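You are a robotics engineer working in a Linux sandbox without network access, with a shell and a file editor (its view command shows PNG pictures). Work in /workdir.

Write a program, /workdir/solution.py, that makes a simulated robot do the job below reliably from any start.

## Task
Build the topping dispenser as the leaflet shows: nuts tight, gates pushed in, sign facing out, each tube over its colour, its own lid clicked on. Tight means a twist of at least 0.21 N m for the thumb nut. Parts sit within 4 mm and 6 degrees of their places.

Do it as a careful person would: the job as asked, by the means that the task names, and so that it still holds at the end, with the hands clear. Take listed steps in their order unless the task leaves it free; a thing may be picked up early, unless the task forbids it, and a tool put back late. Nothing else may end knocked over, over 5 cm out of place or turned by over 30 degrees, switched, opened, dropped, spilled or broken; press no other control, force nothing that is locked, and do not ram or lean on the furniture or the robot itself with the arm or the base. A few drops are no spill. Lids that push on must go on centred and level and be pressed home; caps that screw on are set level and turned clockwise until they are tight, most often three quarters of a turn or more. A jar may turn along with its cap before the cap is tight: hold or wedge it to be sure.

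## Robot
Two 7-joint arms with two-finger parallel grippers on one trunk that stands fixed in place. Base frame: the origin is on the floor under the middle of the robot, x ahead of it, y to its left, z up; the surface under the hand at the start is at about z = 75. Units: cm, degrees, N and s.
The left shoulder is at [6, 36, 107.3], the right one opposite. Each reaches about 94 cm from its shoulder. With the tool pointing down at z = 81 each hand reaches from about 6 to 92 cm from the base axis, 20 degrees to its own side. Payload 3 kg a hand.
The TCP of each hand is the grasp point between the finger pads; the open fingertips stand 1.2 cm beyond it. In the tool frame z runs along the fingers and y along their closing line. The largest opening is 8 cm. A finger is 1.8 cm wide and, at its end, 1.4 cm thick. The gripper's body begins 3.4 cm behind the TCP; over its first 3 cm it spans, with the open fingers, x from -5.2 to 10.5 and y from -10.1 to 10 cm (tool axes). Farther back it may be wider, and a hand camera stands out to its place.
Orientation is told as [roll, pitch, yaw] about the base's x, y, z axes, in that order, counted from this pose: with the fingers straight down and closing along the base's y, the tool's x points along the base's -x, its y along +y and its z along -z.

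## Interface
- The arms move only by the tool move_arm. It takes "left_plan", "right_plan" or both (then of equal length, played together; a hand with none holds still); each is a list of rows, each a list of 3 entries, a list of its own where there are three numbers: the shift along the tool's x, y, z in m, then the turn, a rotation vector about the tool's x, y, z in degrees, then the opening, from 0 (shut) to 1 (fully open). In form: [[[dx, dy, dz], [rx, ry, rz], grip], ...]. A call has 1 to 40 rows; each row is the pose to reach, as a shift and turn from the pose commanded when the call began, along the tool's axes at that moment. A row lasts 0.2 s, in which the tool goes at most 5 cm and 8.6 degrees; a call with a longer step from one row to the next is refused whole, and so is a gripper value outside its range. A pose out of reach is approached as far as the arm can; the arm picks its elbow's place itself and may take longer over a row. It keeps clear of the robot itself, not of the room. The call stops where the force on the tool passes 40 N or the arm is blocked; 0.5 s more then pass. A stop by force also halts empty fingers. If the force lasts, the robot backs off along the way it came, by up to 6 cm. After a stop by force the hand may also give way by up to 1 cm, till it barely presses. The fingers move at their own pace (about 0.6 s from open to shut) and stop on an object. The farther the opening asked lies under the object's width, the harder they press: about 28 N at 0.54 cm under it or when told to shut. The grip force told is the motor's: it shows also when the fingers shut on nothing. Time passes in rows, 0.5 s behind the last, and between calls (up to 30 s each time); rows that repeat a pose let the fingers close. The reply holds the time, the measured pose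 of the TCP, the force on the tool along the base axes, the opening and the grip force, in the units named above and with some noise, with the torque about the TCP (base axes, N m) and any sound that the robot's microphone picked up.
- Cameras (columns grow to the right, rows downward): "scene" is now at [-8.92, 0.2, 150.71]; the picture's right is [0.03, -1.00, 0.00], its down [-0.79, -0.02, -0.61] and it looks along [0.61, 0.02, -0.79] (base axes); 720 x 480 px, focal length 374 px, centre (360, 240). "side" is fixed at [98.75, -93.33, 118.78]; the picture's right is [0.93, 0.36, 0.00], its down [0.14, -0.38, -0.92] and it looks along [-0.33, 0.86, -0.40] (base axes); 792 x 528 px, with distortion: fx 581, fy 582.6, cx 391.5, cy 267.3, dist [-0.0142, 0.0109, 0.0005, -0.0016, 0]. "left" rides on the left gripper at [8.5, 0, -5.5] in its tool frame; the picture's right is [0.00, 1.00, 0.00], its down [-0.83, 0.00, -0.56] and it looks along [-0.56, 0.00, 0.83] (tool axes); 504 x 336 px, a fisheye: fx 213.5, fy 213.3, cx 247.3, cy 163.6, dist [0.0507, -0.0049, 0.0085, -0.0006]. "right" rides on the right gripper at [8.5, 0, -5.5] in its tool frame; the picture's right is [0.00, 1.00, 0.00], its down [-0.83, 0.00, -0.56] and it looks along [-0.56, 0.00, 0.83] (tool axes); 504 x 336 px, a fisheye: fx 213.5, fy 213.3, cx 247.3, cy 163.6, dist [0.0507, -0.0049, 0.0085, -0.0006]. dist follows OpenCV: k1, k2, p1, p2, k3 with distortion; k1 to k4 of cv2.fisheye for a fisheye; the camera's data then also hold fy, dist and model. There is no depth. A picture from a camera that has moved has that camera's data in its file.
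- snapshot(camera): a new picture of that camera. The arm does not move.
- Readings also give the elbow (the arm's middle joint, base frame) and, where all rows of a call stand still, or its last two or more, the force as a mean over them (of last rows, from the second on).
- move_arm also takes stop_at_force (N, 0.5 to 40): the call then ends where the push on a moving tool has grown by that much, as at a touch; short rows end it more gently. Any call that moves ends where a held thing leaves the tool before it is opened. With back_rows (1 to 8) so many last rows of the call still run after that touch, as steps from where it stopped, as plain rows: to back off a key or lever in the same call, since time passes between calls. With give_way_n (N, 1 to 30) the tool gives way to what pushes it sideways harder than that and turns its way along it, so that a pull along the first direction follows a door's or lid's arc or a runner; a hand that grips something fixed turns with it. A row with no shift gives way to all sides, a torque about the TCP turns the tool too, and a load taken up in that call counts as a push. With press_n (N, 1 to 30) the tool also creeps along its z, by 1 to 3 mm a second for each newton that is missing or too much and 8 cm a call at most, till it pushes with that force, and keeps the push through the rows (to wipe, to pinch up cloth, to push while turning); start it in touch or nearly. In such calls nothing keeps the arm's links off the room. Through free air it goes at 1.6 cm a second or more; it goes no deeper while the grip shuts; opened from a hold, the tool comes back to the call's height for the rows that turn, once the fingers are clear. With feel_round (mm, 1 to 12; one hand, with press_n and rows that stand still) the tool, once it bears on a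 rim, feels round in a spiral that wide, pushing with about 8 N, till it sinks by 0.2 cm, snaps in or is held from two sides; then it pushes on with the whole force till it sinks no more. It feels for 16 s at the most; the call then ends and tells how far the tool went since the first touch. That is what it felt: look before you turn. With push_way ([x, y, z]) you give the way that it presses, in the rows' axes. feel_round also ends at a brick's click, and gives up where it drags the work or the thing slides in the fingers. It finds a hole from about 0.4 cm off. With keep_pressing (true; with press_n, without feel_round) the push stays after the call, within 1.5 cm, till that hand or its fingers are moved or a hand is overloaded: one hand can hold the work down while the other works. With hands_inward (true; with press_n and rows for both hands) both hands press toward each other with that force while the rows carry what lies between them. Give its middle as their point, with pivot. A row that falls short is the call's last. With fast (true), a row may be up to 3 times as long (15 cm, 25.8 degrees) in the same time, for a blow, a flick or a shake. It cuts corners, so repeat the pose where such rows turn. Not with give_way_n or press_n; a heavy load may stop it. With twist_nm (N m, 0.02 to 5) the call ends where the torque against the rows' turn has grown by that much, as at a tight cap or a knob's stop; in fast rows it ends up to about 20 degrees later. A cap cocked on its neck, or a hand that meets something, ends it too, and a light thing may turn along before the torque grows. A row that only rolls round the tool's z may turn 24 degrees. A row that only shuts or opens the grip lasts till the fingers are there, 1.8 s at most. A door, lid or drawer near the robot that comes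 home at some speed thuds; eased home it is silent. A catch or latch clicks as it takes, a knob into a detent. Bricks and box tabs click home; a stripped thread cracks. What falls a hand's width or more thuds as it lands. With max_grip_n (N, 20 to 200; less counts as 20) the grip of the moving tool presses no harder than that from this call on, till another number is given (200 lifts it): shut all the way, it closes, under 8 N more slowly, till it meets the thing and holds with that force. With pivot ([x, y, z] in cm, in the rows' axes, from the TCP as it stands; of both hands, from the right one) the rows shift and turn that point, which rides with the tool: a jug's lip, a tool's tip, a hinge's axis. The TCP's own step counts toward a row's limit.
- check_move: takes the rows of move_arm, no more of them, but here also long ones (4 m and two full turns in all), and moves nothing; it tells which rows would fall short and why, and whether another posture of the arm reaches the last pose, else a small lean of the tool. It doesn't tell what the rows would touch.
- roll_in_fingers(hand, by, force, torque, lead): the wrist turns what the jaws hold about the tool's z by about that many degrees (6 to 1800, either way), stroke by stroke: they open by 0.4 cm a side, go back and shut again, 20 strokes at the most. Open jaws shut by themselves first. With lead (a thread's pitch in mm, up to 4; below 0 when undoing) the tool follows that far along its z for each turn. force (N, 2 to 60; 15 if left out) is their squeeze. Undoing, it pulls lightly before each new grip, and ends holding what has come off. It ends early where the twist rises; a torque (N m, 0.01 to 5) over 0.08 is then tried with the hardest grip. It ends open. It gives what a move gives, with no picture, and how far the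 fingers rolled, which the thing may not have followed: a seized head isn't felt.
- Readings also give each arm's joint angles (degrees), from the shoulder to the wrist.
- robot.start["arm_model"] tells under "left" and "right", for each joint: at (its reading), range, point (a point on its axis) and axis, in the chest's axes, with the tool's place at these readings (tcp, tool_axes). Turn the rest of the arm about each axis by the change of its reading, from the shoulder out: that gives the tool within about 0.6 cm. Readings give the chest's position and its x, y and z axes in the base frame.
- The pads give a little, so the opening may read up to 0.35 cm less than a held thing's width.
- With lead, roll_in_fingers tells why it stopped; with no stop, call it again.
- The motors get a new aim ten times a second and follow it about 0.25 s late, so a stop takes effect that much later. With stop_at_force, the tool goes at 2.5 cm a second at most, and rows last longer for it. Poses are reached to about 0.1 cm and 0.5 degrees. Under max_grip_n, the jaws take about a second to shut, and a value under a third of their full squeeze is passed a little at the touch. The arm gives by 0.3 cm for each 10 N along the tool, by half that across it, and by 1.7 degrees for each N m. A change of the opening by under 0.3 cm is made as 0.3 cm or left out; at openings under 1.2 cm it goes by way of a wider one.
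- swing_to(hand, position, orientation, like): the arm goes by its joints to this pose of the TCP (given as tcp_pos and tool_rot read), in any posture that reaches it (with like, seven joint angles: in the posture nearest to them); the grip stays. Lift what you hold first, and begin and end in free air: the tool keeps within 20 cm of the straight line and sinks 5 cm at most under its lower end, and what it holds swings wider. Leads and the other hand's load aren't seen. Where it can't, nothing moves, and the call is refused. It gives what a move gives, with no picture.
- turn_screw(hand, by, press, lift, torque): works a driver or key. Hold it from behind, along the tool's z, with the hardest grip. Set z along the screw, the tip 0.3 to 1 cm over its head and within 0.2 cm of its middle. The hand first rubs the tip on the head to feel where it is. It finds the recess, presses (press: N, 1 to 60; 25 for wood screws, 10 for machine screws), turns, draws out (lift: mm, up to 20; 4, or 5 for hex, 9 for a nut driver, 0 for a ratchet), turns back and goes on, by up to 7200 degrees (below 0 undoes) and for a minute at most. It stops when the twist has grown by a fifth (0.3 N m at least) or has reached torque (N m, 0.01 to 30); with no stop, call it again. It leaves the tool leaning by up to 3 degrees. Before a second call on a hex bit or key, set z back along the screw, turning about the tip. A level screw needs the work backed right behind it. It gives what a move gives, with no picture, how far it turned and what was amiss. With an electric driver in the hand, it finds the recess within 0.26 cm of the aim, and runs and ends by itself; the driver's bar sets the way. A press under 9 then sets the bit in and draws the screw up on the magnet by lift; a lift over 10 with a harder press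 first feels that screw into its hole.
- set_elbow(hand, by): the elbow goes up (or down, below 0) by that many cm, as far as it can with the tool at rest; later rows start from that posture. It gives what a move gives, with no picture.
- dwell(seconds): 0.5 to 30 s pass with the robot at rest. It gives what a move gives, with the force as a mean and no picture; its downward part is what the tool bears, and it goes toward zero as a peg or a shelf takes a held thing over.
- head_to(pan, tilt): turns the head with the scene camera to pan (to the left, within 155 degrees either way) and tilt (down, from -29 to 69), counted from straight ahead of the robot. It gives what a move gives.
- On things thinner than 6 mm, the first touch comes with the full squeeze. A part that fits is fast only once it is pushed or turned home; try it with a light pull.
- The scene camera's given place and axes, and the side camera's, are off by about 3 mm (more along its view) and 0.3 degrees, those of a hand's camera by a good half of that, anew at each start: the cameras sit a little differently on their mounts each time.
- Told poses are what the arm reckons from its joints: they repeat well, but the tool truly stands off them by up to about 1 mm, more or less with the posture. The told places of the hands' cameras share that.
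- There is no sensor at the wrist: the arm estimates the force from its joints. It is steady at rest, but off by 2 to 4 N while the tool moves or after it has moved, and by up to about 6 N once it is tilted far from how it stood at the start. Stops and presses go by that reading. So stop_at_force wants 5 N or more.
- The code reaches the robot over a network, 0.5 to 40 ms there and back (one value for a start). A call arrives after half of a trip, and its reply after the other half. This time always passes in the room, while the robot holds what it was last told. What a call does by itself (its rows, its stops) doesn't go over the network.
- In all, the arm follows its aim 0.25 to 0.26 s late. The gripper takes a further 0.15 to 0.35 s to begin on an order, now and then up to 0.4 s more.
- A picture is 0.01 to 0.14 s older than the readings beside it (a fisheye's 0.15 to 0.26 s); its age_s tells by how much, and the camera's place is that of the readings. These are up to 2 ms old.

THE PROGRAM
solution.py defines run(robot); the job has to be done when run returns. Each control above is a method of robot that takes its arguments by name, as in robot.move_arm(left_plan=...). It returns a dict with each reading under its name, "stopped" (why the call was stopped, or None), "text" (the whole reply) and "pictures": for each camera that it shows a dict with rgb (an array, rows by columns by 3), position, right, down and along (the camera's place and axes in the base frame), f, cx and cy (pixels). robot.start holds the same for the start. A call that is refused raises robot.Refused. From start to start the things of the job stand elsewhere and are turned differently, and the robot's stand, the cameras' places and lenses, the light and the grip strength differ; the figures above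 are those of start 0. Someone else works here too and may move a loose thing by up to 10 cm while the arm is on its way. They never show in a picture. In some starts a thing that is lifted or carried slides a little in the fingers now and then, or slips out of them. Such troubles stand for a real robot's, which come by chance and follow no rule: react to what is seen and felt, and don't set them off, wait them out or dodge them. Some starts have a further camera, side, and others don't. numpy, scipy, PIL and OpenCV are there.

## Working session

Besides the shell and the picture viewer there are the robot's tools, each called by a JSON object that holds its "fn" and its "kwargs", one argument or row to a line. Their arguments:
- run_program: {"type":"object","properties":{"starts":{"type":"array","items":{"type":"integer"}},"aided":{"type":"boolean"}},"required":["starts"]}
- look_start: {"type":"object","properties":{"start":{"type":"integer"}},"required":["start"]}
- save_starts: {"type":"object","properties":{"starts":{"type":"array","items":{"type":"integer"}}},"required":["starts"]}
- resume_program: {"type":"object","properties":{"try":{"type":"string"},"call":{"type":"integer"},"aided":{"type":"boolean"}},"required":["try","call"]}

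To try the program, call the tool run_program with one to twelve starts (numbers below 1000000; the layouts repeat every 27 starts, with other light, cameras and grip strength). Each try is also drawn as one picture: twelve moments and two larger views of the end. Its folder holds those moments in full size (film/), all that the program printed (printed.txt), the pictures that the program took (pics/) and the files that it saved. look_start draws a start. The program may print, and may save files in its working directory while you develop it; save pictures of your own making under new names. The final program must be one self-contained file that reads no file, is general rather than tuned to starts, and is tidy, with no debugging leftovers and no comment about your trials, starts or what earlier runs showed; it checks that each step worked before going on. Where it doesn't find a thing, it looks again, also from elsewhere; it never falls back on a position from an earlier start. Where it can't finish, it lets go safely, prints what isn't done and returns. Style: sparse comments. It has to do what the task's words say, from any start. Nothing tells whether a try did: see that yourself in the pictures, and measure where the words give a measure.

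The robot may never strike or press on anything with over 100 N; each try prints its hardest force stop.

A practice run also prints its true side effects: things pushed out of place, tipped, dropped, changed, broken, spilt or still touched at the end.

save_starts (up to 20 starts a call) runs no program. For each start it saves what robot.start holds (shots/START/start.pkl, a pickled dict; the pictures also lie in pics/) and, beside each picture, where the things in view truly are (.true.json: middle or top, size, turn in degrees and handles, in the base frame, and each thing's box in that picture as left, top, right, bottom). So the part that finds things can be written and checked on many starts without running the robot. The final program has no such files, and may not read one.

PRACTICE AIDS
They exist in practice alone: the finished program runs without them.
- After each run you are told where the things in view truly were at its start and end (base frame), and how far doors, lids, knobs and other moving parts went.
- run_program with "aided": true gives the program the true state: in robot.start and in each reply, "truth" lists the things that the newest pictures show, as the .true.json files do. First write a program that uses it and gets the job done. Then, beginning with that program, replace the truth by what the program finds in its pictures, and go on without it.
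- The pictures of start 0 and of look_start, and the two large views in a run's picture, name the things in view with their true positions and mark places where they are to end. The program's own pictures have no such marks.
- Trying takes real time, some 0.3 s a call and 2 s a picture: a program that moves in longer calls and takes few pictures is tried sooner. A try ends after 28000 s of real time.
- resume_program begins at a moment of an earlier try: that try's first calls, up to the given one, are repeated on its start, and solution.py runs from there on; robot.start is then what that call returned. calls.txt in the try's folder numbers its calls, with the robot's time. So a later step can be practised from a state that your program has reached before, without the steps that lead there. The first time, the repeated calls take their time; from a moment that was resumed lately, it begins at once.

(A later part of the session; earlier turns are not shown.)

```bash
cd /workdir && cat src/20_parts.py; cat dev/lg.sh; ls runs | tail -15
```

```text
# ---------------------------------------------------------------- the kit

SIDES = (-1, 1)
COLUMNS = (-1, 0, 1)
PITCH = 7.6
ROW_Y = 0.7
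POST_X = 14.0
CLIP_Y = -4.9
BASE_TOP = 1.6
POST_TOP = 9.4
TRAY_FLOOR = 0.4
NUT_HEIGHT = 1.77
SIGN_LENGTH = 18
BRIDGE_TOP = POST_TOP + 1.2
FLAVOURS = ("brown", "pink", "green")


@dataclass(frozen=True)
class Grip:
    """Where the TCP goes on a part, how wide the part is there, and the hand's turns about the part's z."""
    centre: tuple
    width: float
    yaws: tuple = (0,)
    cost: float = 0.0
    play: float = 1.6
    pitches: tuple = (-180, 180)
    rough: bool = False  # good only for moving the part on the table
    slant: tuple = (0, 0, 0)  # of the grip's axes against the part's


@dataclass(eq=False)
class Kind:
    name: str
    shape: Shape
    period: int = 360  # of its symmetry about z, 0 if it is round
    grips: tuple = ()
    tipped: tuple = ()  # other ways to lie than upright
    rights_itself: tuple = ()  # tilts from which it drops to a less tipped way to lie
    leads: tuple = ((0, 0, 0),)  # the points that enter its seat first
    twins: tuple = ()  # turns after which it looks nearly the same
    deck: float = None  # the height at which a fallen part may lie on it

    @cached_property
    def symmetries(self):
        return [turn(z=yaw) for yaw in range(0, 360, self.period or 15)]

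    def resting(self, rotation):
        return shift(z=-apply(rotation, self.shape.skin)[:, 2].min()) @ rotation

    def tilted(self, pose, tilt):
        """A pose on the table like the given one, but with another tilt."""
        return raised(self.resting(pose @ turn(*tilt_axis(pose) * (tilt - tilt_of(pose)))), TABLE_Z)

    def less_tipped(self, pose):
        """The poses in which a part that is turned back from this one may be let go, the most upright first."""
        ups = np.array([(way @ symmetry)[2, :3] for way in self.tipped for symmetry in self.symmetries])
        tilts = [tilt for tilt in map(round, map(tilt_of, self.tipped))
                 if tilt < tilt_of(pose) - 20 and (ups @ self.tilted(pose, tilt)[2, :3]).max() > 0.98]
        tilts += [tilt for tilt in self.rights_itself if tilt < tilt_of(pose) - 50]
        return [self.tilted(pose, tilt) for tilt in sorted({0, *tilts})]

    def settled(self, pose):
        return self.tilted(pose, max(tilt for tilt in (0, *map(tilt_of, self.tipped)) if tilt < tilt_of(pose) + 5))


@dataclass(eq=False)
class Thing:
    kind: Kind
    pose: np.ndarray
    score: float = 1.0
    flavour: str = None
    parent: "Thing" = None

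    @property
    def centre(self):
        return apply(self.pose, self.kind.shape.centre)

    def distance(self, points):
        return self.kind.shape.distance(apply(inverse(self.pose), points))

    def surface(self, count=10000):
        return apply(self.pose, thinned(self.kind.shape.skin, count))


def span(half, middle=0.0):
    return middle - half, middle + half


def stand_shape():
    rib, clip = (BASE_TOP, BASE_TOP + 0.4), (BASE_TOP, 2.8)
    solids = [Box(span(15.74), span(6.03), (0, 1.43), "black")]
    for side in SIDES:
        solids += [Round((BASE_TOP, POST_TOP), 0.9, at=(side * POST_X, ROW_Y)),
                   Round((POST_TOP, 11.65), 0.37, at=(side * POST_X, ROW_Y)),
                   Box(span(6.05), span(0.14, ROW_Y + side * 4.05), rib),
                   Box(span(0.14, side * 11.85), span(2.5, ROW_Y), rib),
                   Box(span(0.15, side * 9.25), span(0.62, CLIP_Y), clip)]
        solids += [Box(span(0.84, side * 8.26), span(0.16, CLIP_Y + cheek * 0.46), clip) for cheek in SIDES]
    return Shape(solids)


def tray_shape():
    solids = [Box(span(11.2), span(3.4), (0, 0.28), "grey", drawn=False)]
    solids += [Round((0.28, 0.72), 2.94, bore=2.67, at=(k * PITCH, 0)) for k in COLUMNS]
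    for side, (half, z) in itertools.product(SIDES, ((3.42, (0.2, 0.7)), (3.55, (0.7, 1.2)), (3.66, (1.2, 1.6)))):
        solids += [Box(span(7.8 + half), span(0.05, side * half), z, drawn=False),
                   Box(span(0.05, side * (7.8 + half)), span(half), z, drawn=False)]
    return Shape(solids, [rectangle(7.8 + half, half, z, 0.3) for half, z in ((3.77, 1.6), (3.58, 1.6), (3.32, 0.28))])


def bridge_shape():
    ribs = [Box(span(0.125, k * PITCH + side * 2.645), span(2.2), (1.2, 1.6), drawn=False)
            for k in COLUMNS for side in SIDES]
    holes = [(k * PITCH, 0, 1.15, -9) for k in COLUMNS] + [(side * POST_X, 0, 0.45, -9) for side in SIDES]
    return Shape([Box(span(15.7), span(2.8), (0, 1.2), "wood", holes=holes)] + ribs)


def valve_shape():
    return Shape([Round((0, 2.2), 1.06), Box(span(2.4), span(2.5), (2.2, 2.66), "grey"),
                  *[Box((side * 1.59, side * 2.4), span(2.5), (2.66, 3.52)) for side in SIDES],
                  Box(span(2.4), span(2.5), (3.52, 4.04), "grey"), Round((4.04, 5.5), 2.06, bore=1.6)], step=0.2)


def sign_shape():
    labels = [Box(span(2.8, 6 * k), (-0.23, -0.2), (1.4, 2.5), colour, drawn=False)
              for k, colour in enumerate(FLAVOURS, -1)]
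    back = Box(span(SIGN_LENGTH / 2), (0.19, 0.2), (1.4, 2.5), "grey", drawn=False)
    return Shape([Box(span(SIGN_LENGTH / 2), span(0.2), (0, 2.6)), back, *labels], step=0.2)


def cup_shape():
    return Shape([Round((0, 0.33), 2.45), Round((0.33, 3.15), 2.45, "grey", bore=2.16)], step=0.2)


def gate_shape():
    return Shape([Box(span(1.39), (-1.85, 2.88), (0, 0.7), "orange"),
                  Box(span(1.39), (2.88, 3.19), (0.17, 0.53), drawn=False),
                  Box(span(1.36), (-3.18, -1.85), (0, 2.53), "orange")],
                 [segment((-1.39, 3.19, z), (1.39, 3.19, z), 0.2) for z in (0.17, 0.53)], step=0.2)


def tube_shape():
    return Shape([Round((0, 1.85), 1.48, "filled"), Round((1.85, 3.05), (1.48, 2.45), "filled"),
                  Round((3.05, 7.5), 2.45, "filled"), Round((7.5, 8.9), 2.45), Round((8.9, 9.1), 2.45, "grey")],
                 [circle(0, 0, 3.05, 2.45, 0.2)], step=0.2)


def lid_shape(colour):
    return Shape([Round((0, 0.7), 2.79, colour, bore=2.5), Round((0.7, 1.37), 2.79, colour)], step=0.2)


def holder_shape():
    rails = [Box(span(6), (side * 0.35, side * 0.94), (0.56, 1.56), "wood") for side in SIDES]
    return Shape([Box(span(6), span(2.2), (0, 0.56), "wood")] + rails)


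def outline_shape(top):
    return Shape([Box(span(15.7), span(2.8, ROW_Y), (POST_TOP, 12.4)), Box(span(10.4), span(2.8, ROW_Y), (12.4, top))],
                 step=2)


def axial_grips(width, *heights, yaws=(0,)):
    return tuple(Grip((0, 0, z), width, yaws, 0.3 * k) for k, z in enumerate(heights))


def round_grips(width, *heights):
    """Grips on the axis, and one short of it for a part that is hard to reach."""
    return axial_grips(width, *heights) + (Grip((width / 3, 0, heights[1]), width - 0.1, (0,), 5, 1.6, (10, 60), True),)


def turning_grips(width, *heights):
    """Slanted grips just short of the axis, with which a flat round part can be stood on its rim."""
    return tuple(Grip((0.3 * side, 0, z), width, (0,), 1, 1.6, tuple(sorted((38 * side, 150 * side))), True)
                 for z in heights for side in SIDES)


def makeshift_grips(thing):
    """Level grips from all sides on a part as it lies. It may turn as the fingers shut."""
    skin, rotation, grips = thing.surface(), thing.pose[:3, :3], []
    grid = np.stack(np.meshgrid(*map(spread, skin.min(0), skin.max(0), [0.12] * 3)), -1).reshape(-1, 3)
    body = grid[thing.distance(grid) < 0.05] - thing.pose[:3, 3]
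    low, high = body[:, 2].min(), body[:, 2].max()
    for tips, yaw in itertools.product((high - 0.9, (low + high) / 2 - 0.45), range(0, 180, 15)):
        upper = body[body[:, 2] > tips] @ turn(z=yaw)[:3, :3]
        middle = upper[:, 0].mean()
        x, y, z = upper[np.abs(upper[:, 0] - middle) < 0.9].T
        width, core = np.ptp(y), y[(np.abs(x - middle) < 0.3) & (z > tips + 0.3)]
        if width < 7 and len(core) and np.ptp(y[z > tips + 0.3]) > width - 0.15:
            centre = apply(turn(z=yaw), (middle, y.min() + width / 2, tips + 1.25))
            grips.append(Grip(tuple(centre), width, (yaw, yaw + 180), 3 * (width - np.ptp(core)), min(1.6, 8 - width),
                              (-52, 52), True, tuple(rotvec(rotation.T))))
    return grips


ON_SIDE, UPSIDE_DOWN = turn(x=90), turn(x=180)
ACROSS = (90, 270)
STAND = Kind("stand", stand_shape(), deck=BASE_TOP)
TRAY = Kind("crumb tray", tray_shape(), 180,
            tuple(Grip((x, 3.6, z), 0.3, (0, 180), z + abs(x)) for x in (0, -4, 4, -8, 8) for z in (1.95, 2.15)),
            deck=TRAY_FLOOR)
BRIDGE = Kind("bridge", bridge_shape(), 180,
              axial_grips(5.6, 1.4, 1.7) + tuple(Grip((x, 0, z), 5.54, ACROSS, z + x / 4, 0.66)
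                                                for x in (0, PITCH) for z in (2.46, 2.6, 2.7)),
              leads=((-POST_X, 0, 0), (POST_X, 0, 0)), deck=1.2)
CUP = Kind("cup", cup_shape(), 0, round_grips(4.9, 2.95, 3.25, 2.0, 1.3), (ON_SIDE, UPSIDE_DOWN), (15, 30, 105))
NUT = Kind("thumb nut", Shape([Round((0.4, NUT_HEIGHT), 1.46, "black", bore=0.39), Round((0, 0.4), 0.9)], step=0.2), 0,
           axial_grips(2.95, 1.6, 1.95) + turning_grips(2.95, 1.7, 0.1), (ON_SIDE, UPSIDE_DOWN), (15, 30, 105))
VALVE = Kind("valve body", valve_shape(), 180,
             (Grip((0, 0, 5.5), 4.1, range(0, 180, 15), pitches=(0, 0)), Grip((0, 0, 5.72), 4.1, range(0, 180, 15), 0.3),
              Grip((0, 0, 3.7), 4.8, (90,), -3), Grip((0, 0, 3.7), 5.0, cost=-3),
              Grip((0, 0, 2.3), 4.8, (90,), 2, rough=True)),
             tuple(turn(*axis) for tilt in (56, 90, 103) for axis in ((tilt, 0), (0, tilt))) + (UPSIDE_DOWN,),
             twins=(turn(z=90),))
GATE = Kind("slide gate", gate_shape(), 360,
            (Grip((0, -2.9, 2.0), 2.8, ACROSS), Grip((0, -2.5, 1.9), 2.8, ACROSS, 0.3),
             Grip((0, -3.4, 2.0), 2.8, ACROSS, 1.5), Grip((0, -2.52, 2.4), 1.35, (0, 180), 0.5),
             *[Grip((0.5 * side, -2.52, 2.4), 1.35, (0, 180), 2, rough=True) for side in SIDES],
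             *[Grip((0, -1.4, z), 2.8, ACROSS, 2, rough=True) for z in (1.7, 0.2)]),
            (turn(y=90), turn(y=-90), turn(x=90), turn(x=-160)), (15, 30, 70), ((-1.4, 3.2, 0), (1.4, 3.2, 0)))
TUBE = Kind("tube", tube_shape(), 0, round_grips(5.0, 7.4, 8.4, 6.0, 4.6), (ON_SIDE,))
LIDS = [Kind(f"{colour} lid", lid_shape(colour), 0, round_grips(5.6, 1.4, 1.7) + turning_grips(5.6, -0.3),
             (ON_SIDE, UPSIDE_DOWN), (15, 30)) for colour in FLAVOURS]
SIGN = Kind("sign", sign_shape(), 360, (Grip((0, 0, 2.6), 0.4, (0, 180)),), (turn(x=90), turn(x=-90)))
HOLDER = Kind("sign holder", holder_shape(), 360,
              tuple(Grip((0, 0, z), 1.9, (0, 180), cost, pitches=(-20, 20)) for z, cost in ((1.95, 0), (2.2, 0.5))))
IN_HOLDER = shift(z=0.6)
RACK_FLOOR = 0.65
RACK_HOLES = [(8.2 * k, y, radius, RACK_FLOOR) for k in COLUMNS for y, radius in ((4, 1.64), (-4, 1.25))]
RACK = Kind("rack", Shape([Box(span(11.5), span(7), (0, 2.75), "wood", holes=RACK_HOLES)]), deck=2.75)
LEAFLET = Kind("leaflet", Shape([Box(span(21), (0, 0.1), (0.5, 30.5), "grey")],
                                [segment((x, 0, 1.3), (x, 0, 27.4), 0.6) for x in (-10.1, 0, 10.1)]
                                + [segment((-20, 0, z), (20, 0, z), 0.6) for z in (10, 18.7, 27.4)], step=0.6))
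LEAFLET_LEAN = turn(x=-30)
EASEL_FOOT = Kind("easel", Shape([Box(span(21), (0, 18.5), (0, 0.5))], step=1), deck=0.5)
TABLE_HALF = np.array([40.5, 60.0])
TABLE = Kind("table", Shape([Box(*map(span, TABLE_HALF), (-0.1, 0), "grey")], step=1.5), 180, deck=0)
ELBOW_ROOM = Kind("room for a hand", Shape([Round((-5, 10), 11)], step=3))
HALF_BUILT, BUILT = Kind("half a dispenser", outline_shape(13.9)), Kind("dispenser", outline_shape(22.4))
WALL = Kind("wall", Shape([Box(span(150), (0, 40), (0, 100))], step=10))
#!/bin/bash
# lg.sh RUN from to [exclude-regex]
awk -F'[][ ]' -v a=$2 -v b=$3 '$2>=a && $2<=b' /workdir/runs/$1/log.txt | grep -vE "${4:-zzzz}" | sed -E "s/ [0-9]+s\]/]/; s/Grip\(centre=//; s/, yaws=.*slant=\([^)]*\)\)//; s/<run_path>.Trouble: //; s/move_arm //; s/stop_at_force/stop/; s/ T \[[^]]*\]//; s/  +/ /g; s/np.float64//g; s/(left|right) joints allow[^|]*\|? ?//g; s/array//g; s/'//g" | grep -vE "max_grip_n: [0-9]+\} .*gap [0-9.]+ *(all [0-9]+ rows|$)|elbow" | cut -c1-${W:-170}
036_start96
036_start98
037_start110
037_start111
037_start112
037_start113
037_start114
037_start115
037_start116
037_start117
037_start118
037_start119
037_start120
037_start121
dry
```

```bash
cd /workdir && cat src/40_find.py src/45_bench.py; cat dev/lib.py | head -120
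```

```text
# ---------------------------------------------------------------- finding things

class Sweep:
    """The edges and colours of several views, laid over each other level by level on a grid."""
    CELL = 0.35
    BINS = 12
    HEIGHT = 13

    def __init__(self, views, low, high, masked=()):
        self.views, self.low = views, np.array(low, float)
        self.size = np.ceil((high - self.low) / self.CELL).astype(int)
        self.masks = [view.plan_mask(masked) for view in views]
        self.planes = {}

    def blend(self, level, layer):
        total = np.int16(0)
        for view, mask in zip(self.views, self.masks):
            zoom = PLAN_FOCAL / max(view.eye[2] - TABLE_Z - level * self.CELL, 2)
            corner = (self.low - view.eye[:2]) * zoom + PLAN_HALF
            mapping = np.array([[zoom * self.CELL, 0, corner[1]], [0, zoom * self.CELL, corner[0]]])
            total = total + cv2.warpAffine(cv2.copyTo(view.plan[layer], mask), mapping, self.size[::-1].tolist(),
                                           flags=cv2.INTER_LINEAR | cv2.WARP_INVERSE_MAP)
        return total

    def plane(self, level, layer):
        """In per cent, a colour's share, or for a number the evidence of edges that run that way."""
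        planes = self.planes.setdefault(level, {})
        if not planes:
            planes["scale"] = 100 / (self.blend(level, "weight") + np.float32(8))
        if layer in COLOURS and layer not in planes:
            planes[layer] = (self.blend(level, layer) * planes["scale"]).astype(np.int8)
        elif layer not in planes:
            first, second = [part * planes["scale"] for part in cv2.split(self.blend(level, "edges"))]
            for k, angle in enumerate(np.linspace(0, 2 * np.pi, self.BINS, endpoint=False, dtype=np.float32)):
                planes[k] = (first * np.cos(angle) + second * np.sin(angle)).astype(np.int8)
        return planes[layer]

    def total(self, cells, layers, low, high):
        result = np.zeros(high - low, np.int16)
        for (x, y, level), layer in zip(cells.tolist(), layers):
            x0, y0 = low[0] + x, low[1] + y
            part = self.plane(level, layer)[max(x0, 0):max(high[0] + x, 0), max(y0, 0):max(high[1] + y, 0)]
            x0, y0 = max(-x0, 0), max(-y0, 0)
            result[x0:x0 + part.shape[0], y0:y0 + part.shape[1]] += part
        return result / np.float32(100 * len(cells))

    def proposals(self, kind, rest, count, centre=None, reach=None, yaws=None):
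        """The likeliest poses of a kind that lies as rest says, but anywhere and turned any way."""
        shape = kind.shape
        rest = shift(*-apply(rest, shape.centre)[:2]) @ rest
        edges, (spots, colours) = shape.outline(apply(inverse(rest), [0, 0, 60])), shape.painted(None, 60)
        top = apply(rest, shape.skin)[:, 2].min() + self.HEIGHT
        edges = thinned(edges[apply(rest, edges[:, :3])[:, 2] < top], 150)
        spots, colours = [part[apply(rest, spots)[:, 2] < top] for part in (spots, colours)]
        low, high = np.zeros(2, int), self.size
        if centre is not None:
            low, high = [np.clip((centre[:2] + side * reach - self.low) / self.CELL, 0, self.size).astype(int)
                         for side in SIDES]
            if (low == high).any():
                return []
        yaws = yaws or (0, max(kind.period, 1) if abs(rest[2, 2]) > 0.99 else 360)
        best, best_yaw = np.full(high - low, -1, np.float32), np.zeros(high - low, np.float32)
        for yaw in np.arange(*yaws, np.degrees(0.6 / shape.radius)):
            pose = turn(z=yaw) @ rest
            ways = edges[:, 3:] @ pose[:3, :3].T
            bins = np.round(np.arctan2(ways[:, 1], ways[:, 0]) / np.pi * self.BINS).astype(int) % self.BINS
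            score = self.total(np.round(apply(pose, edges[:, :3]) / self.CELL).astype(int), bins.tolist(), low, high)
            score *= 0.1 + self.total(np.round(apply(pose, spots) / self.CELL).astype(int), colours, low, high)
            best_yaw[score > best] = yaw
            np.maximum(best, score, out=best)
        peaks = np.argwhere(best == cv2.dilate(best, np.ones((7, 7), np.uint8)))
        peaks = peaks[np.argsort(-best[tuple(peaks.T)])[:count]]
        return [(best[x, y], shift(*self.low + (low + (x, y)) * self.CELL, TABLE_Z) @ turn(z=best_yaw[x, y]) @ rest)
                for x, y in peaks]


ON_TABLE = (0.4, 0.4, 0, 0, 0, 4)
LEANING = (0.4, 0.4, 0.4, 8, 8, 6)
GLOSSY = (STAND, NUT)


def best_views(shape, pose, views, blockers, count):
    points = apply(pose, thinned(shape.skin, 30))
    worth = [view.sees(points, blockers).mean() / np.linalg.norm(points.mean(0) - view.eye) for view in views]
    return [views[k] for k in np.argsort(worth)[::-1][:count] if worth[k] >= 0.3 * max(worth)]


def colour_match(shape, pose, views, blockers):
    matches = []
    for view in views:
        points, colours = shape.painted(apply(inverse(pose), view.eye), 200)
        points = apply(pose, points)
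        pixels, seen = view.project(points), view.sees(points, blockers)
        for colour in set(colours):
            chosen = seen & (colours == colour)
            if chosen.any():
                matches.extend(likeness(colour, view.tones(pixels[None, chosen]))[0])
    return sum(matches) / (len(matches) + 2)


def examine(kind, guess, views, others, sigma=ON_TABLE, **search):
    """Fits a kind near a guess. The thing's score tells how well it matches the pictures."""
    blockers = [(other.kind.shape, other.pose) for other in others]
    views = best_views(kind.shape, guess, views, blockers, 4 if kind.shape.radius < 8 else 8)
    guesses = [guess] + [guess @ twin for twin in kind.twins if sigma is ON_TABLE]
    pose, edges = max((fit(kind.shape, each, views, sigma, blockers, **search) for each in guesses), key=lambda f: f[1])
    glare = ramp(edges, 0.5, 0.9) if kind in GLOSSY else 0
    return Thing(kind, pose, edges * max(colour_match(kind.shape, pose, views, blockers), glare) ** 0.5)


def overlaps(thing, others, depth=0.25):
    for other in others:
        if other.kind in (RACK, HOLDER) and thing.pose[2, 3] > TABLE_Z + 0.4 and tilt_of(thing.pose) < 5:
            continue
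        if other.kind is LEAFLET and other.distance(thing.surface()).min() < 0:
            return True
        offset = np.linalg.norm(thing.centre - other.centre)
        if offset < thing.kind.shape.radius + other.kind.shape.radius:
            for first, second in ((thing, other), (other, thing)):
                distances = first.distance(second.surface(400))
                if offset < 2.2 or distances.min() < -depth or (distances < 0).mean() > 0.5 * depth:
                    return True
    return False


def candidates(kind, rests, sweep, known, ground, count):
    """Examines the likeliest places of a kind on the table or on another thing, for each way that it may lie."""
    found, level = [], ground.pose[2, 3] + ground.kind.deck
    for rest in rests:
        proposals = sweep.proposals(kind, raised(rest, level - TABLE_Z), 60, ground.centre, ground.kind.shape.radius)
        things = (Thing(kind, pose) for _, pose in proposals)
        free = (thing for thing in things
                if ground.distance(np.r_[thing.centre[:2], level]) < 0.3 and not overlaps(thing, known, 0.6))
        found += [examine(kind, thing.pose, sweep.views, known) for thing in itertools.islice(free, count)]
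    return found


def leaning(thing, views, known):
    """The thing as it was found, or tilted if that matches the pictures much better."""
    seen = thing
    for _ in range(3):
        seen = examine(thing.kind, seen.pose, views, known, LEANING, reach=15, about=thing.kind.shape.centre, starts=200)
    sound = seen.surface()[:, 2].min() > TABLE_Z - 0.3 and not overlaps(seen, known, 0.6)
    return seen if sound and seen.score > thing.score + 0.12 else thing


def in_rack(kinds, rack, sweep, known):
    found = []
    for kind, (x, y, _, floor) in itertools.product(kinds & {TUBE, VALVE}, RACK_HOLES):
        for _, pose in sweep.proposals(kind, shift(z=floor), 1, apply(rack.pose, (x, y, 0)), 1):
            found.append(examine(kind, pose, sweep.views, known))
    return found


def on_table(table, points, border=0.0):
    return (np.abs(apply(inverse(table.pose), points)[..., :2]) < TABLE_HALF - border).all()


def accept(found, wanted, known, least):
    """Moves the best of the found things that don't run into each other from wanted to known."""
    for thing in sorted(found, key=lambda thing: -thing.score):
        if thing.score >= least and thing.kind in wanted and not overlaps(thing, known):
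            wanted.remove(thing.kind)
            known.append(thing)


def colourfulness(sign, views, blockers):
    """The evidence that the sign's front shows a pink and a green label; below zero where it is seen blank."""
    points, total = apply(sign, [[(middle + x, -0.25, 1.8) for x in spread(-2.4, 2.4, 0.2)] for middle in (0, 6)]), 0
    for view in views:
        pink, green = view.tones(view.project(points)) @ [1, -1, 0]
        seen = view.sees(points[0], blockers) & view.sees(points[1], blockers)
        total += max(-unit(view.eye - sign[:3, 3]) @ sign[:3, 1], 0) ** 2 * (pink - green - 0.17) @ seen
    return total


def pinkness(tube, views, others):
    """Ranks a tube's filling from green (low) to pink (high). The wall is clear only where seen face on."""
    blockers = [(other.kind.shape, other.pose) for other in others if other is not tube]
    wall = np.vstack([circle(0, 0, z, 2.5, 0.5)[:, :3] for z in (3.6, 4.6, 5.6, 6.6)])
    points, normals = apply(tube.pose, wall), wall * [0.4, 0.4, 0] @ tube.pose[:3, :3].T
    values, weights = [], []
    for view in views:
        way, pixels = view.eye - points, view.project(points)
        facing = np.maximum((way * normals).sum(1) / np.linalg.norm(way, axis=1), 0)
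        weights.append(facing ** 4 * view.sees(points, blockers) + 1e-9)
        values.append(view.tones(pixels[None])[0] @ [0.75, -1.25, 0.5])
    return np.average(values, weights=weights)


LARGE = (STAND, RACK, BRIDGE, HOLDER, TRAY)
SMALL = (*LIDS, *(TUBE, GATE, CUP, VALVE) * 3, NUT, NUT)
SURE, SEEN, POSSIBLE, FAINT = 0.42, 0.3, 0.22, 0.15


class Bench:
    """What stands where on the table."""

    def __init__(self, views):
        sweep = Sweep(views, (15, -95), (118, 95))
        self.table = Thing(TABLE, sweep.proposals(TABLE, np.eye(4), 1, yaws=(-20, 20))[0][1])
        rim = apply(self.table.pose, TABLE.shape.skin)[:, :2]
        self.area = rim.min(0) - 2, rim.max(0) + 2
        sweep = Sweep(views, *self.area)
        leaflet = max(candidates(LEAFLET, [LEAFLET_LEAN], sweep, [], self.table, 8), key=lambda thing: thing.score)
        ends = [self.table.pose @ turn(z=yaw) @ shift(y=TABLE_HALF[1]) for yaw in (0, 180)]
        self.things = [leaflet, Thing(EASEL_FOOT, leaflet.pose @ inverse(LEAFLET_LEAN))]
        self.wall = Thing(WALL, min(ends, key=lambda end: self.clutter(end, views)))

    def clutter(self, end, views):
        """How much is to be seen beyond an end of the table. A wall shows nothing."""
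        x, z = np.meshgrid(spread(-38, 38, 0.5), spread(11, 20, 3))
        points = apply(end, np.dstack([x, 0 * x, z]))
        changes = []
        for view in views:
            pixels = view.project(points)
            seen = view.covers(pixels, 8) & view.unhidden(points.reshape(-1, 3), self.blockers()).reshape(x.shape)
            seen = cv2.erode(seen.astype(np.uint8), np.ones((1, 9), np.uint8)) > 0
            changes.extend(np.abs(np.diff(view.tones(pixels).mean(2)))[seen[:, 1:]] > 0.08)
        return np.mean(changes)

    @property
    def tall(self):
        return [self.wall, self.the(LEAFLET), *[thing for thing in self.every(TUBE, *LIDS) if thing.parent]]

    @property
    def loose(self):
        return [thing for thing in self.every(*SMALL) if not thing.parent]

    def blockers(self, *ignored):
        return [(thing.kind.shape, thing.pose) for thing in self.others(*ignored)]

    def others(self, *ignored):
        return [thing for thing in self.things if thing not in ignored]

    def every(self, *kinds):
        return [thing for thing in self.things if thing.kind in kinds]

    def the(self, kind):
        return self.every(kind)[0]

    def riders(self, thing):
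        direct = [other for other in self.things if other.parent is thing]
        return direct + [rider for other in direct for rider in self.riders(other)]

    def whole(self, thing):
        """The kind of a thing, with the shape that it has together with its riders."""
        members = [(each.kind.shape, inverse(thing.pose) @ each.pose) for each in [thing, *self.riders(thing)]]
        return replace(thing.kind, shape=Assembly(members)) if len(members) > 1 else thing.kind

    def relocate(self, thing, pose):
        change = pose @ inverse(thing.pose)
        for rider in self.riders(thing):
            rider.pose = change @ rider.pose
        thing.pose = pose

    def drop(self, thing):
        """Lowers a thing till it meets the table or another thing."""
        skin, others = thing.surface(300), self.others(thing, *self.riders(thing))
        depths = spread(0, skin[:, 2].min() - TABLE_Z, 0.2)
        met = (depth for depth in depths if any(other.distance(skin - depth * UP).min() < -0.1 for other in others))
        self.relocate(thing, raised(thing.pose, -next(met, depths[-1])))

    def search(self, wanted, views, known, area=None):
        """Looks for the wanted kinds (with repeats) between the known things. Returns what it found."""
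        area, wanted, count, known = area or self.area, list(wanted), len(known), list(known)

        def gather(kinds, sweep, tipped=False):
            return [thing for kind in dict.fromkeys(kinds) for thing in candidates(
                kind, [np.eye(4), *map(kind.resting, kind.tipped * tipped)], sweep, known, self.table,
                2 + 2 * wanted.count(kind))]

        sweep = Sweep(views, *area, [thing for thing in known if thing.kind not in (RACK, HOLDER)])
        for kind in [kind for kind in LARGE if kind in wanted]:
            accept(gather([kind], sweep), wanted, known, POSSIBLE)
        racked = [thing for rack in known if rack.kind is RACK for thing in in_rack(set(wanted), rack, sweep, known)]
        for tipped, least in ((False, SURE), (True, POSSIBLE)):
            if wanted:
                sweep = Sweep(views, *area, known)
                accept(racked + gather(wanted, sweep, tipped), wanted, known, least)
        for thing in known[count:]:
            sunk = thing.surface()[:, 2].min() - TABLE_Z
            thing.pose = raised(thing.pose, (RACK_FLOOR if thing in racked else 0) - sunk)
        return known[count:]

    def guesses(self, kind, views, known, centre, reach):
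        """Places near a point where a kind may lie, on the table or on other things, the likeliest first."""
        area = np.maximum(centre[:2] - reach, self.area[0]), np.minimum(centre[:2] + reach, self.area[1])
        rests, sweep = [np.eye(4), *map(kind.resting, kind.tipped)], Sweep(views, *area)
        found = candidates(kind, rests, Sweep(views, *area, known), known, self.table, 4)
        for thing in known:
            if thing.kind.deck and tilt_of(thing.pose) < 5 and kind.shape.radius < 8:
                found += candidates(kind, rests, sweep, known, thing, 2)
            if thing.kind is RACK:
                found += [each for each in in_rack({kind}, thing, sweep, known) if not overlaps(each, known)]
        return sorted(found, key=lambda thing: -thing.score)

    def free_spots(self, thing, near, reserved, step):
        """Places on the table for a thing, first the roomy ones that lie near the given points."""
        marks = [spread(6 - half, half - 6, step) for half in TABLE_HALF]
        points = apply(self.table.pose, list(itertools.product(*marks, [0])))
        others = [self.wall, *self.others(thing, *self.riders(thing)), *reserved]
        room = np.min([other.distance(points + 0.3 * UP) for other in others], 0) - min(thing.kind.shape.radius, 5)
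        cost = np.maximum(6 - room, 0) ** 2 + sum(np.linalg.norm(points - point, axis=1) for point in near) / 3
        return [points[k] for k in np.argsort(cost) if room[k] > 0.5]
import os; os.environ.update(OPENBLAS_NUM_THREADS="1")
import sys,glob,json,time; sys.path.insert(0,'/workdir/dev')
from cam import load
from mont import mont
for _f in sorted(glob.glob('/workdir/src/[0-9]*.py')): exec(compile(open(_f).read(),_f,'exec'))
exec(open('/workdir/dev/harness.py').read())
NAMES={'dispenser stand':STAND,'crumb tray':TRAY,'dispenser bridge':BRIDGE,'topping sign':SIGN,'topping cup':CUP,'valve body':VALVE,'slide gate':GATE,'chocolate chip tube':TUBE,'sprinkle tube':TUBE,'pistachio tube':TUBE}
def truth(s):
    th=[]
    for f in sorted(glob.glob(f'/workdir/shots/{s}/pics/*.true.json')):
        for t in json.load(open(f))['things']:
            if not any(u['name']==t['name'] and u.get('centre')==t.get('centre') for u in th): th.append(t)
    return th
MOUNT=shift(8.5,0,-5.5)@turn(y=-34.2)@turn(z=90)
def fview(f,gap=8.):
    p=load(f); told=np.eye(4); told[:3]=np.column_stack([p[k] for k in("right","down","along","position")])
    m=shift(*([-.11,-.03,.03] if 'left' in f else [.04,.02,.06]))@MOUNT
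    v=View(p,told@inverse(m),m,gap); v.name=f; return v
def sviews(s):
    vs=[fview(f) for f in sorted(glob.glob(f'/workdir/runs/008_start{s}/pics/*t.png')+glob.glob(f'/workdir/runs/01[01]_start{s}/pics/*t.png')) if '000_' not in f]
    for h in('left','right'):
        own=[v for v in vs if h in v.name]; align_with_fingertips(own); g=np.median([v.grey for v in own],0)
        for v in own: v.grey=g
    return vs
SS=(0,1,2,4,5,9,12,14,18,21,23,26)
def bench(s): return undump(pickle.load(open(f'/workdir/benches/{s}.pkl','rb')))
COL={'stand':(0,0,0),'crumb tray':(150,150,150),'bridge':(60,150,200),'cup':(200,200,200),'thumb nut':(40,40,40),'valve body':(200,120,80),'slide gate':(0,120,255),'tube':(160,60,160),'brown lid':(30,60,100),'pink lid':(180,130,255),'green lid':(40,170,40),'rack':(110,190,220),'leaflet':(215,235,215),'easel':(190,215,190),'table':(240,240,240),'wall':(100,100,100)}
def plot(b,title='',k=3.6,ghosts=()):
    c=b.table.pose[:2,3]; W,H=int(128*k),int(86*k); im=np.full((H,W,3),255,'u1')
    px=lambda p:np.round(np.stack([W/2-(p[...,1]-c[1])*k,H/2-(p[...,0]-c[0])*k],-1)).astype('i4')
    for t in [b.table,b.wall]+b.every(EASEL_FOOT)+[t for t in b.things if t.kind is not EASEL_FOOT]:
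        for h in t.kind.shape.hulls: cv2.fillConvexPoly(im,cv2.convexHull(px(apply(t.pose,h))),COL.get(t.kind.name,(0,0,220)))
        if t.kind is STAND: cv2.line(im,*map(tuple,px(apply(t.pose,[(-9,-5,0),(9,-5,0)])).tolist()),(255,255,255),1)
    for t in ghosts: cv2.polylines(im,[cv2.convexHull(px(apply(t.pose,t.kind.shape.hulls[0])))],True,(0,0,255))
    for y in(-36,36): cv2.circle(im,tuple(px(np.array([6,y])).tolist()),int(80*k),(255,180,180))
    cv2.putText(im,str(title),(20,18),0,.6,(0,0,255),2); return im
class FakeRobot:
    Refused=KeyError
    def __init__(s): s.start=pickle.load(open('/workdir/shots/0/start.pkl','rb'))
def offline(b):
    rig=Rig(FakeRobot()); rig.bench=b
    for h in rig.hands: rig.reply[h.name+'_tcp_pos']=h.rest[:3,3].tolist(); rig.reply[h.name+'_tool_rot']=[0,0,0]
    return rig,Planner(rig)
def records(run):
    d=glob.glob(f'/workdir/runs/{run}')[0]; out={}
    with open(d+'/views.pkl','rb') as f:
        while True:
            try: r=pickle.load(f)
            except EOFError: break
            r['dir']=d; out[r['call']]=r
    return out
def unpickled(f):
    with open(f,'rb') as f:
        while True:
            try: yield pickle.load(f)
            except EOFError: return
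@lru_cache(3)
def _jpgs(f): return dict(unpickled(f))
def rview(r):
    p=dict(_jpgs(r['dir']+'/jpg_%02d.pkl'%(r['call']//100))[r['call']]); p['rgb']=cv2.imdecode(np.frombuffer(p['jpg'],'u1'),1)[...,::-1]
    v=View(p,r['tool'],r['mount'],r['gap'],r['grey']); v.truth=p['truth']
    return v,(undump(r['things']) if r['things'] else None)
def grid(v,pose,axis,at,a0,a1,b0,b1,s,gamma=1.,tick=1.):
    i,j={'z':(0,1),'y':(0,2),'x':(1,2)}[axis]; a,b=np.meshgrid(np.arange(a0,a1,1/s),np.arange(b1,b0,-1/s)); Q=np.full(a.shape+(3,),float(at)); Q[...,i]=a; Q[...,j]=b
    im=cv2.remap(v.rgb[...,::-1].copy(),v.project(apply(pose,Q)).astype('f4'),None,cv2.INTER_CUBIC); im=(255*np.clip(im/255,0,1)**gamma).astype('u1')
    A,B=[np.arange(np.ceil(l/tick)*tick,h,tick) for l,h in((a0,a1),(b0,b1))]
    for a in A:
        for b in B: cv2.circle(im,(int(round((a-a0)*s)),int(round((b1-b)*s))),1,(0,0,255),-1)
        cv2.putText(im,'%g'%a,(int((a-a0)*s)-4,10),0,0.35,(0,0,255))
    for b in B: cv2.putText(im,'%g'%b,(0,int((b1-b)*s)+3),0,0.35,(0,0,255))
    return im
def builder(f):
    b=Builder(FakeRobot()); st=pickle.load(open('/workdir/runs/'+f+'.pkl','rb')); restore(b,st)
    for h in b.rig.hands: b.rig.reply.update({h.name+'_tcp_pos':h.rest[:3,3].tolist(),h.name+'_tool_rot':[0,0,0],h.name+'_joint angles':h.posture(h.rest)[0]})
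    b.rig.reply.update(st.get('reply',{})); return b
def why(S,n=6):
    """best near-misses of a site"""
    rig=S.rig; out=[]
    for p,g,h in itertools.product(PITCHES,S.grips,rig.hands):
        for y in g.yaws if g.pitches[0]<=p<=g.pitches[1] else ():
            for sy in S.turns:
                t=sy@tool_on_part(g,y,p)
                if lean_of(t)>S.most_lean+3 or h.slack(t)<-3: continue
                own=h.balls(t,g.width+g.play); r=rig.rooms(own,S.things); o=rig.other(h); ap=rig.rooms(np.vstack([coarse(own)+(0,0,z,0) for z in range(0,26,3)]),rig.bench.tall)
                m={'slack':h.slack(t)-.4,'slack12':h.slack(raised(t,12))-.4,'table':over_table(own)-.1,'self':rig.rooms(own,[S.part])[0]-.1,S.things[r.argmin()].kind.name:r.min()-.35,'arms':rig.arms_apart({h:raised(t,12),o:o.rest})-3,'app_'+rig.bench.tall[ap.argmin()].kind.name:ap.min()-.2}
                out.append((-sum(min(v,0) for v in m.values()),'%s %s y%d p%d lean%.0f yaw%.0f '%(h.name,np.round(g.centre,1),y,p,lean_of(t),yaw_of(t))+' '.join('%s%.1f'%kv for kv in m.items() if kv[1]<0)))
    print(S.part.kind.name,P(S.part.pose),sum(o[0]==0 for o in out),'open'); [print('  ',o[1]) for o in sorted(out)[:n]]
```

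```bash
cd /workdir && W=220 dev/lg.sh 037_start112 100 156 "refit|snapshot" | head -70
```

```text
[108] {stop: 6} right [48.71, -6.06, 76.67] F [-0.2, -2.6, 0.5] gap 4.60 
[112] gripped 2.93 18.3 [ 0.5 -0.5 0. ] [-0.04 -0.02 -0.03 -0.04 -0.14 -0.01]
[115] hold [ 0.02 -0. ] 0.64 gap 2.93
[116] {stop: 6} right [51.39, -27.46, 76.93] F [-0.4, -0.8, -0.3] gap 2.93 
[117] {stop: 6} right [51.42, -27.47, 76.58] F [0.1, -1.5, 1.9] gap 2.93 
[124] {stop: 8} right [66.42, -31.54, 83.88] F [-0.4, -1.9, 0.8] gap 4.01 
[125] draw towed right (67.43 -17.54 75.00|-97.3 t0.0) (60.53 14.06 75.00|-168.0 t0.0) 1.79
[126] {} right [62.94, -24.09, 84.33] F [-0.8, -2.2, 1.0] gap 0.00 stopped in row 12 (right hand): the held thing left the tool; the commanded pose is now the measured one
[126] TROUBLE a move was stopped: stopped in row 12 (right hand): the held thing left the tool; the commanded pose is now the measured one
[144] searched stand [ 67.43 -17.54 80.83] [((65.33 -13.31 75.00|-106.2 t0.0), 0.63), ((64.29 -16.92 75.00|-106.3 t0.0), 0.35), ((63.82 -21.42 75.00|-101.7 t0.0), 0.2), ((66.54 -17.61 75.00|-96.8 t0.0), 0.21), ((65.33 -1
[144] stand (65.33 -13.31 75.00|-106.2 t0.0) [(towed, 1, (60.68 13.27 75.00|-170.7 t0.0)), (swung, -1, (52.50 -3.98 75.00|120.0 t0.0))] []
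[148] {stop: 8} right [62.12, -27.0, 83.82] F [-0.2, -0.9, 0.1] gap 3.95 
[149] draw towed right (65.24 -13.31 75.00|-106.2 t0.0) (60.68 13.27 75.00|-170.7 t0.0) 1.79
[150] {} right [58.82, -18.84, 84.37] F [-0.1, -0.4, 0.6] gap 0.00 stopped in row 13 (right hand): the held thing left the tool; the commanded pose is now the measured one
[150] TROUBLE a move was stopped: stopped in row 13 (right hand): the held thing left the tool; the commanded pose is now the measured one
```

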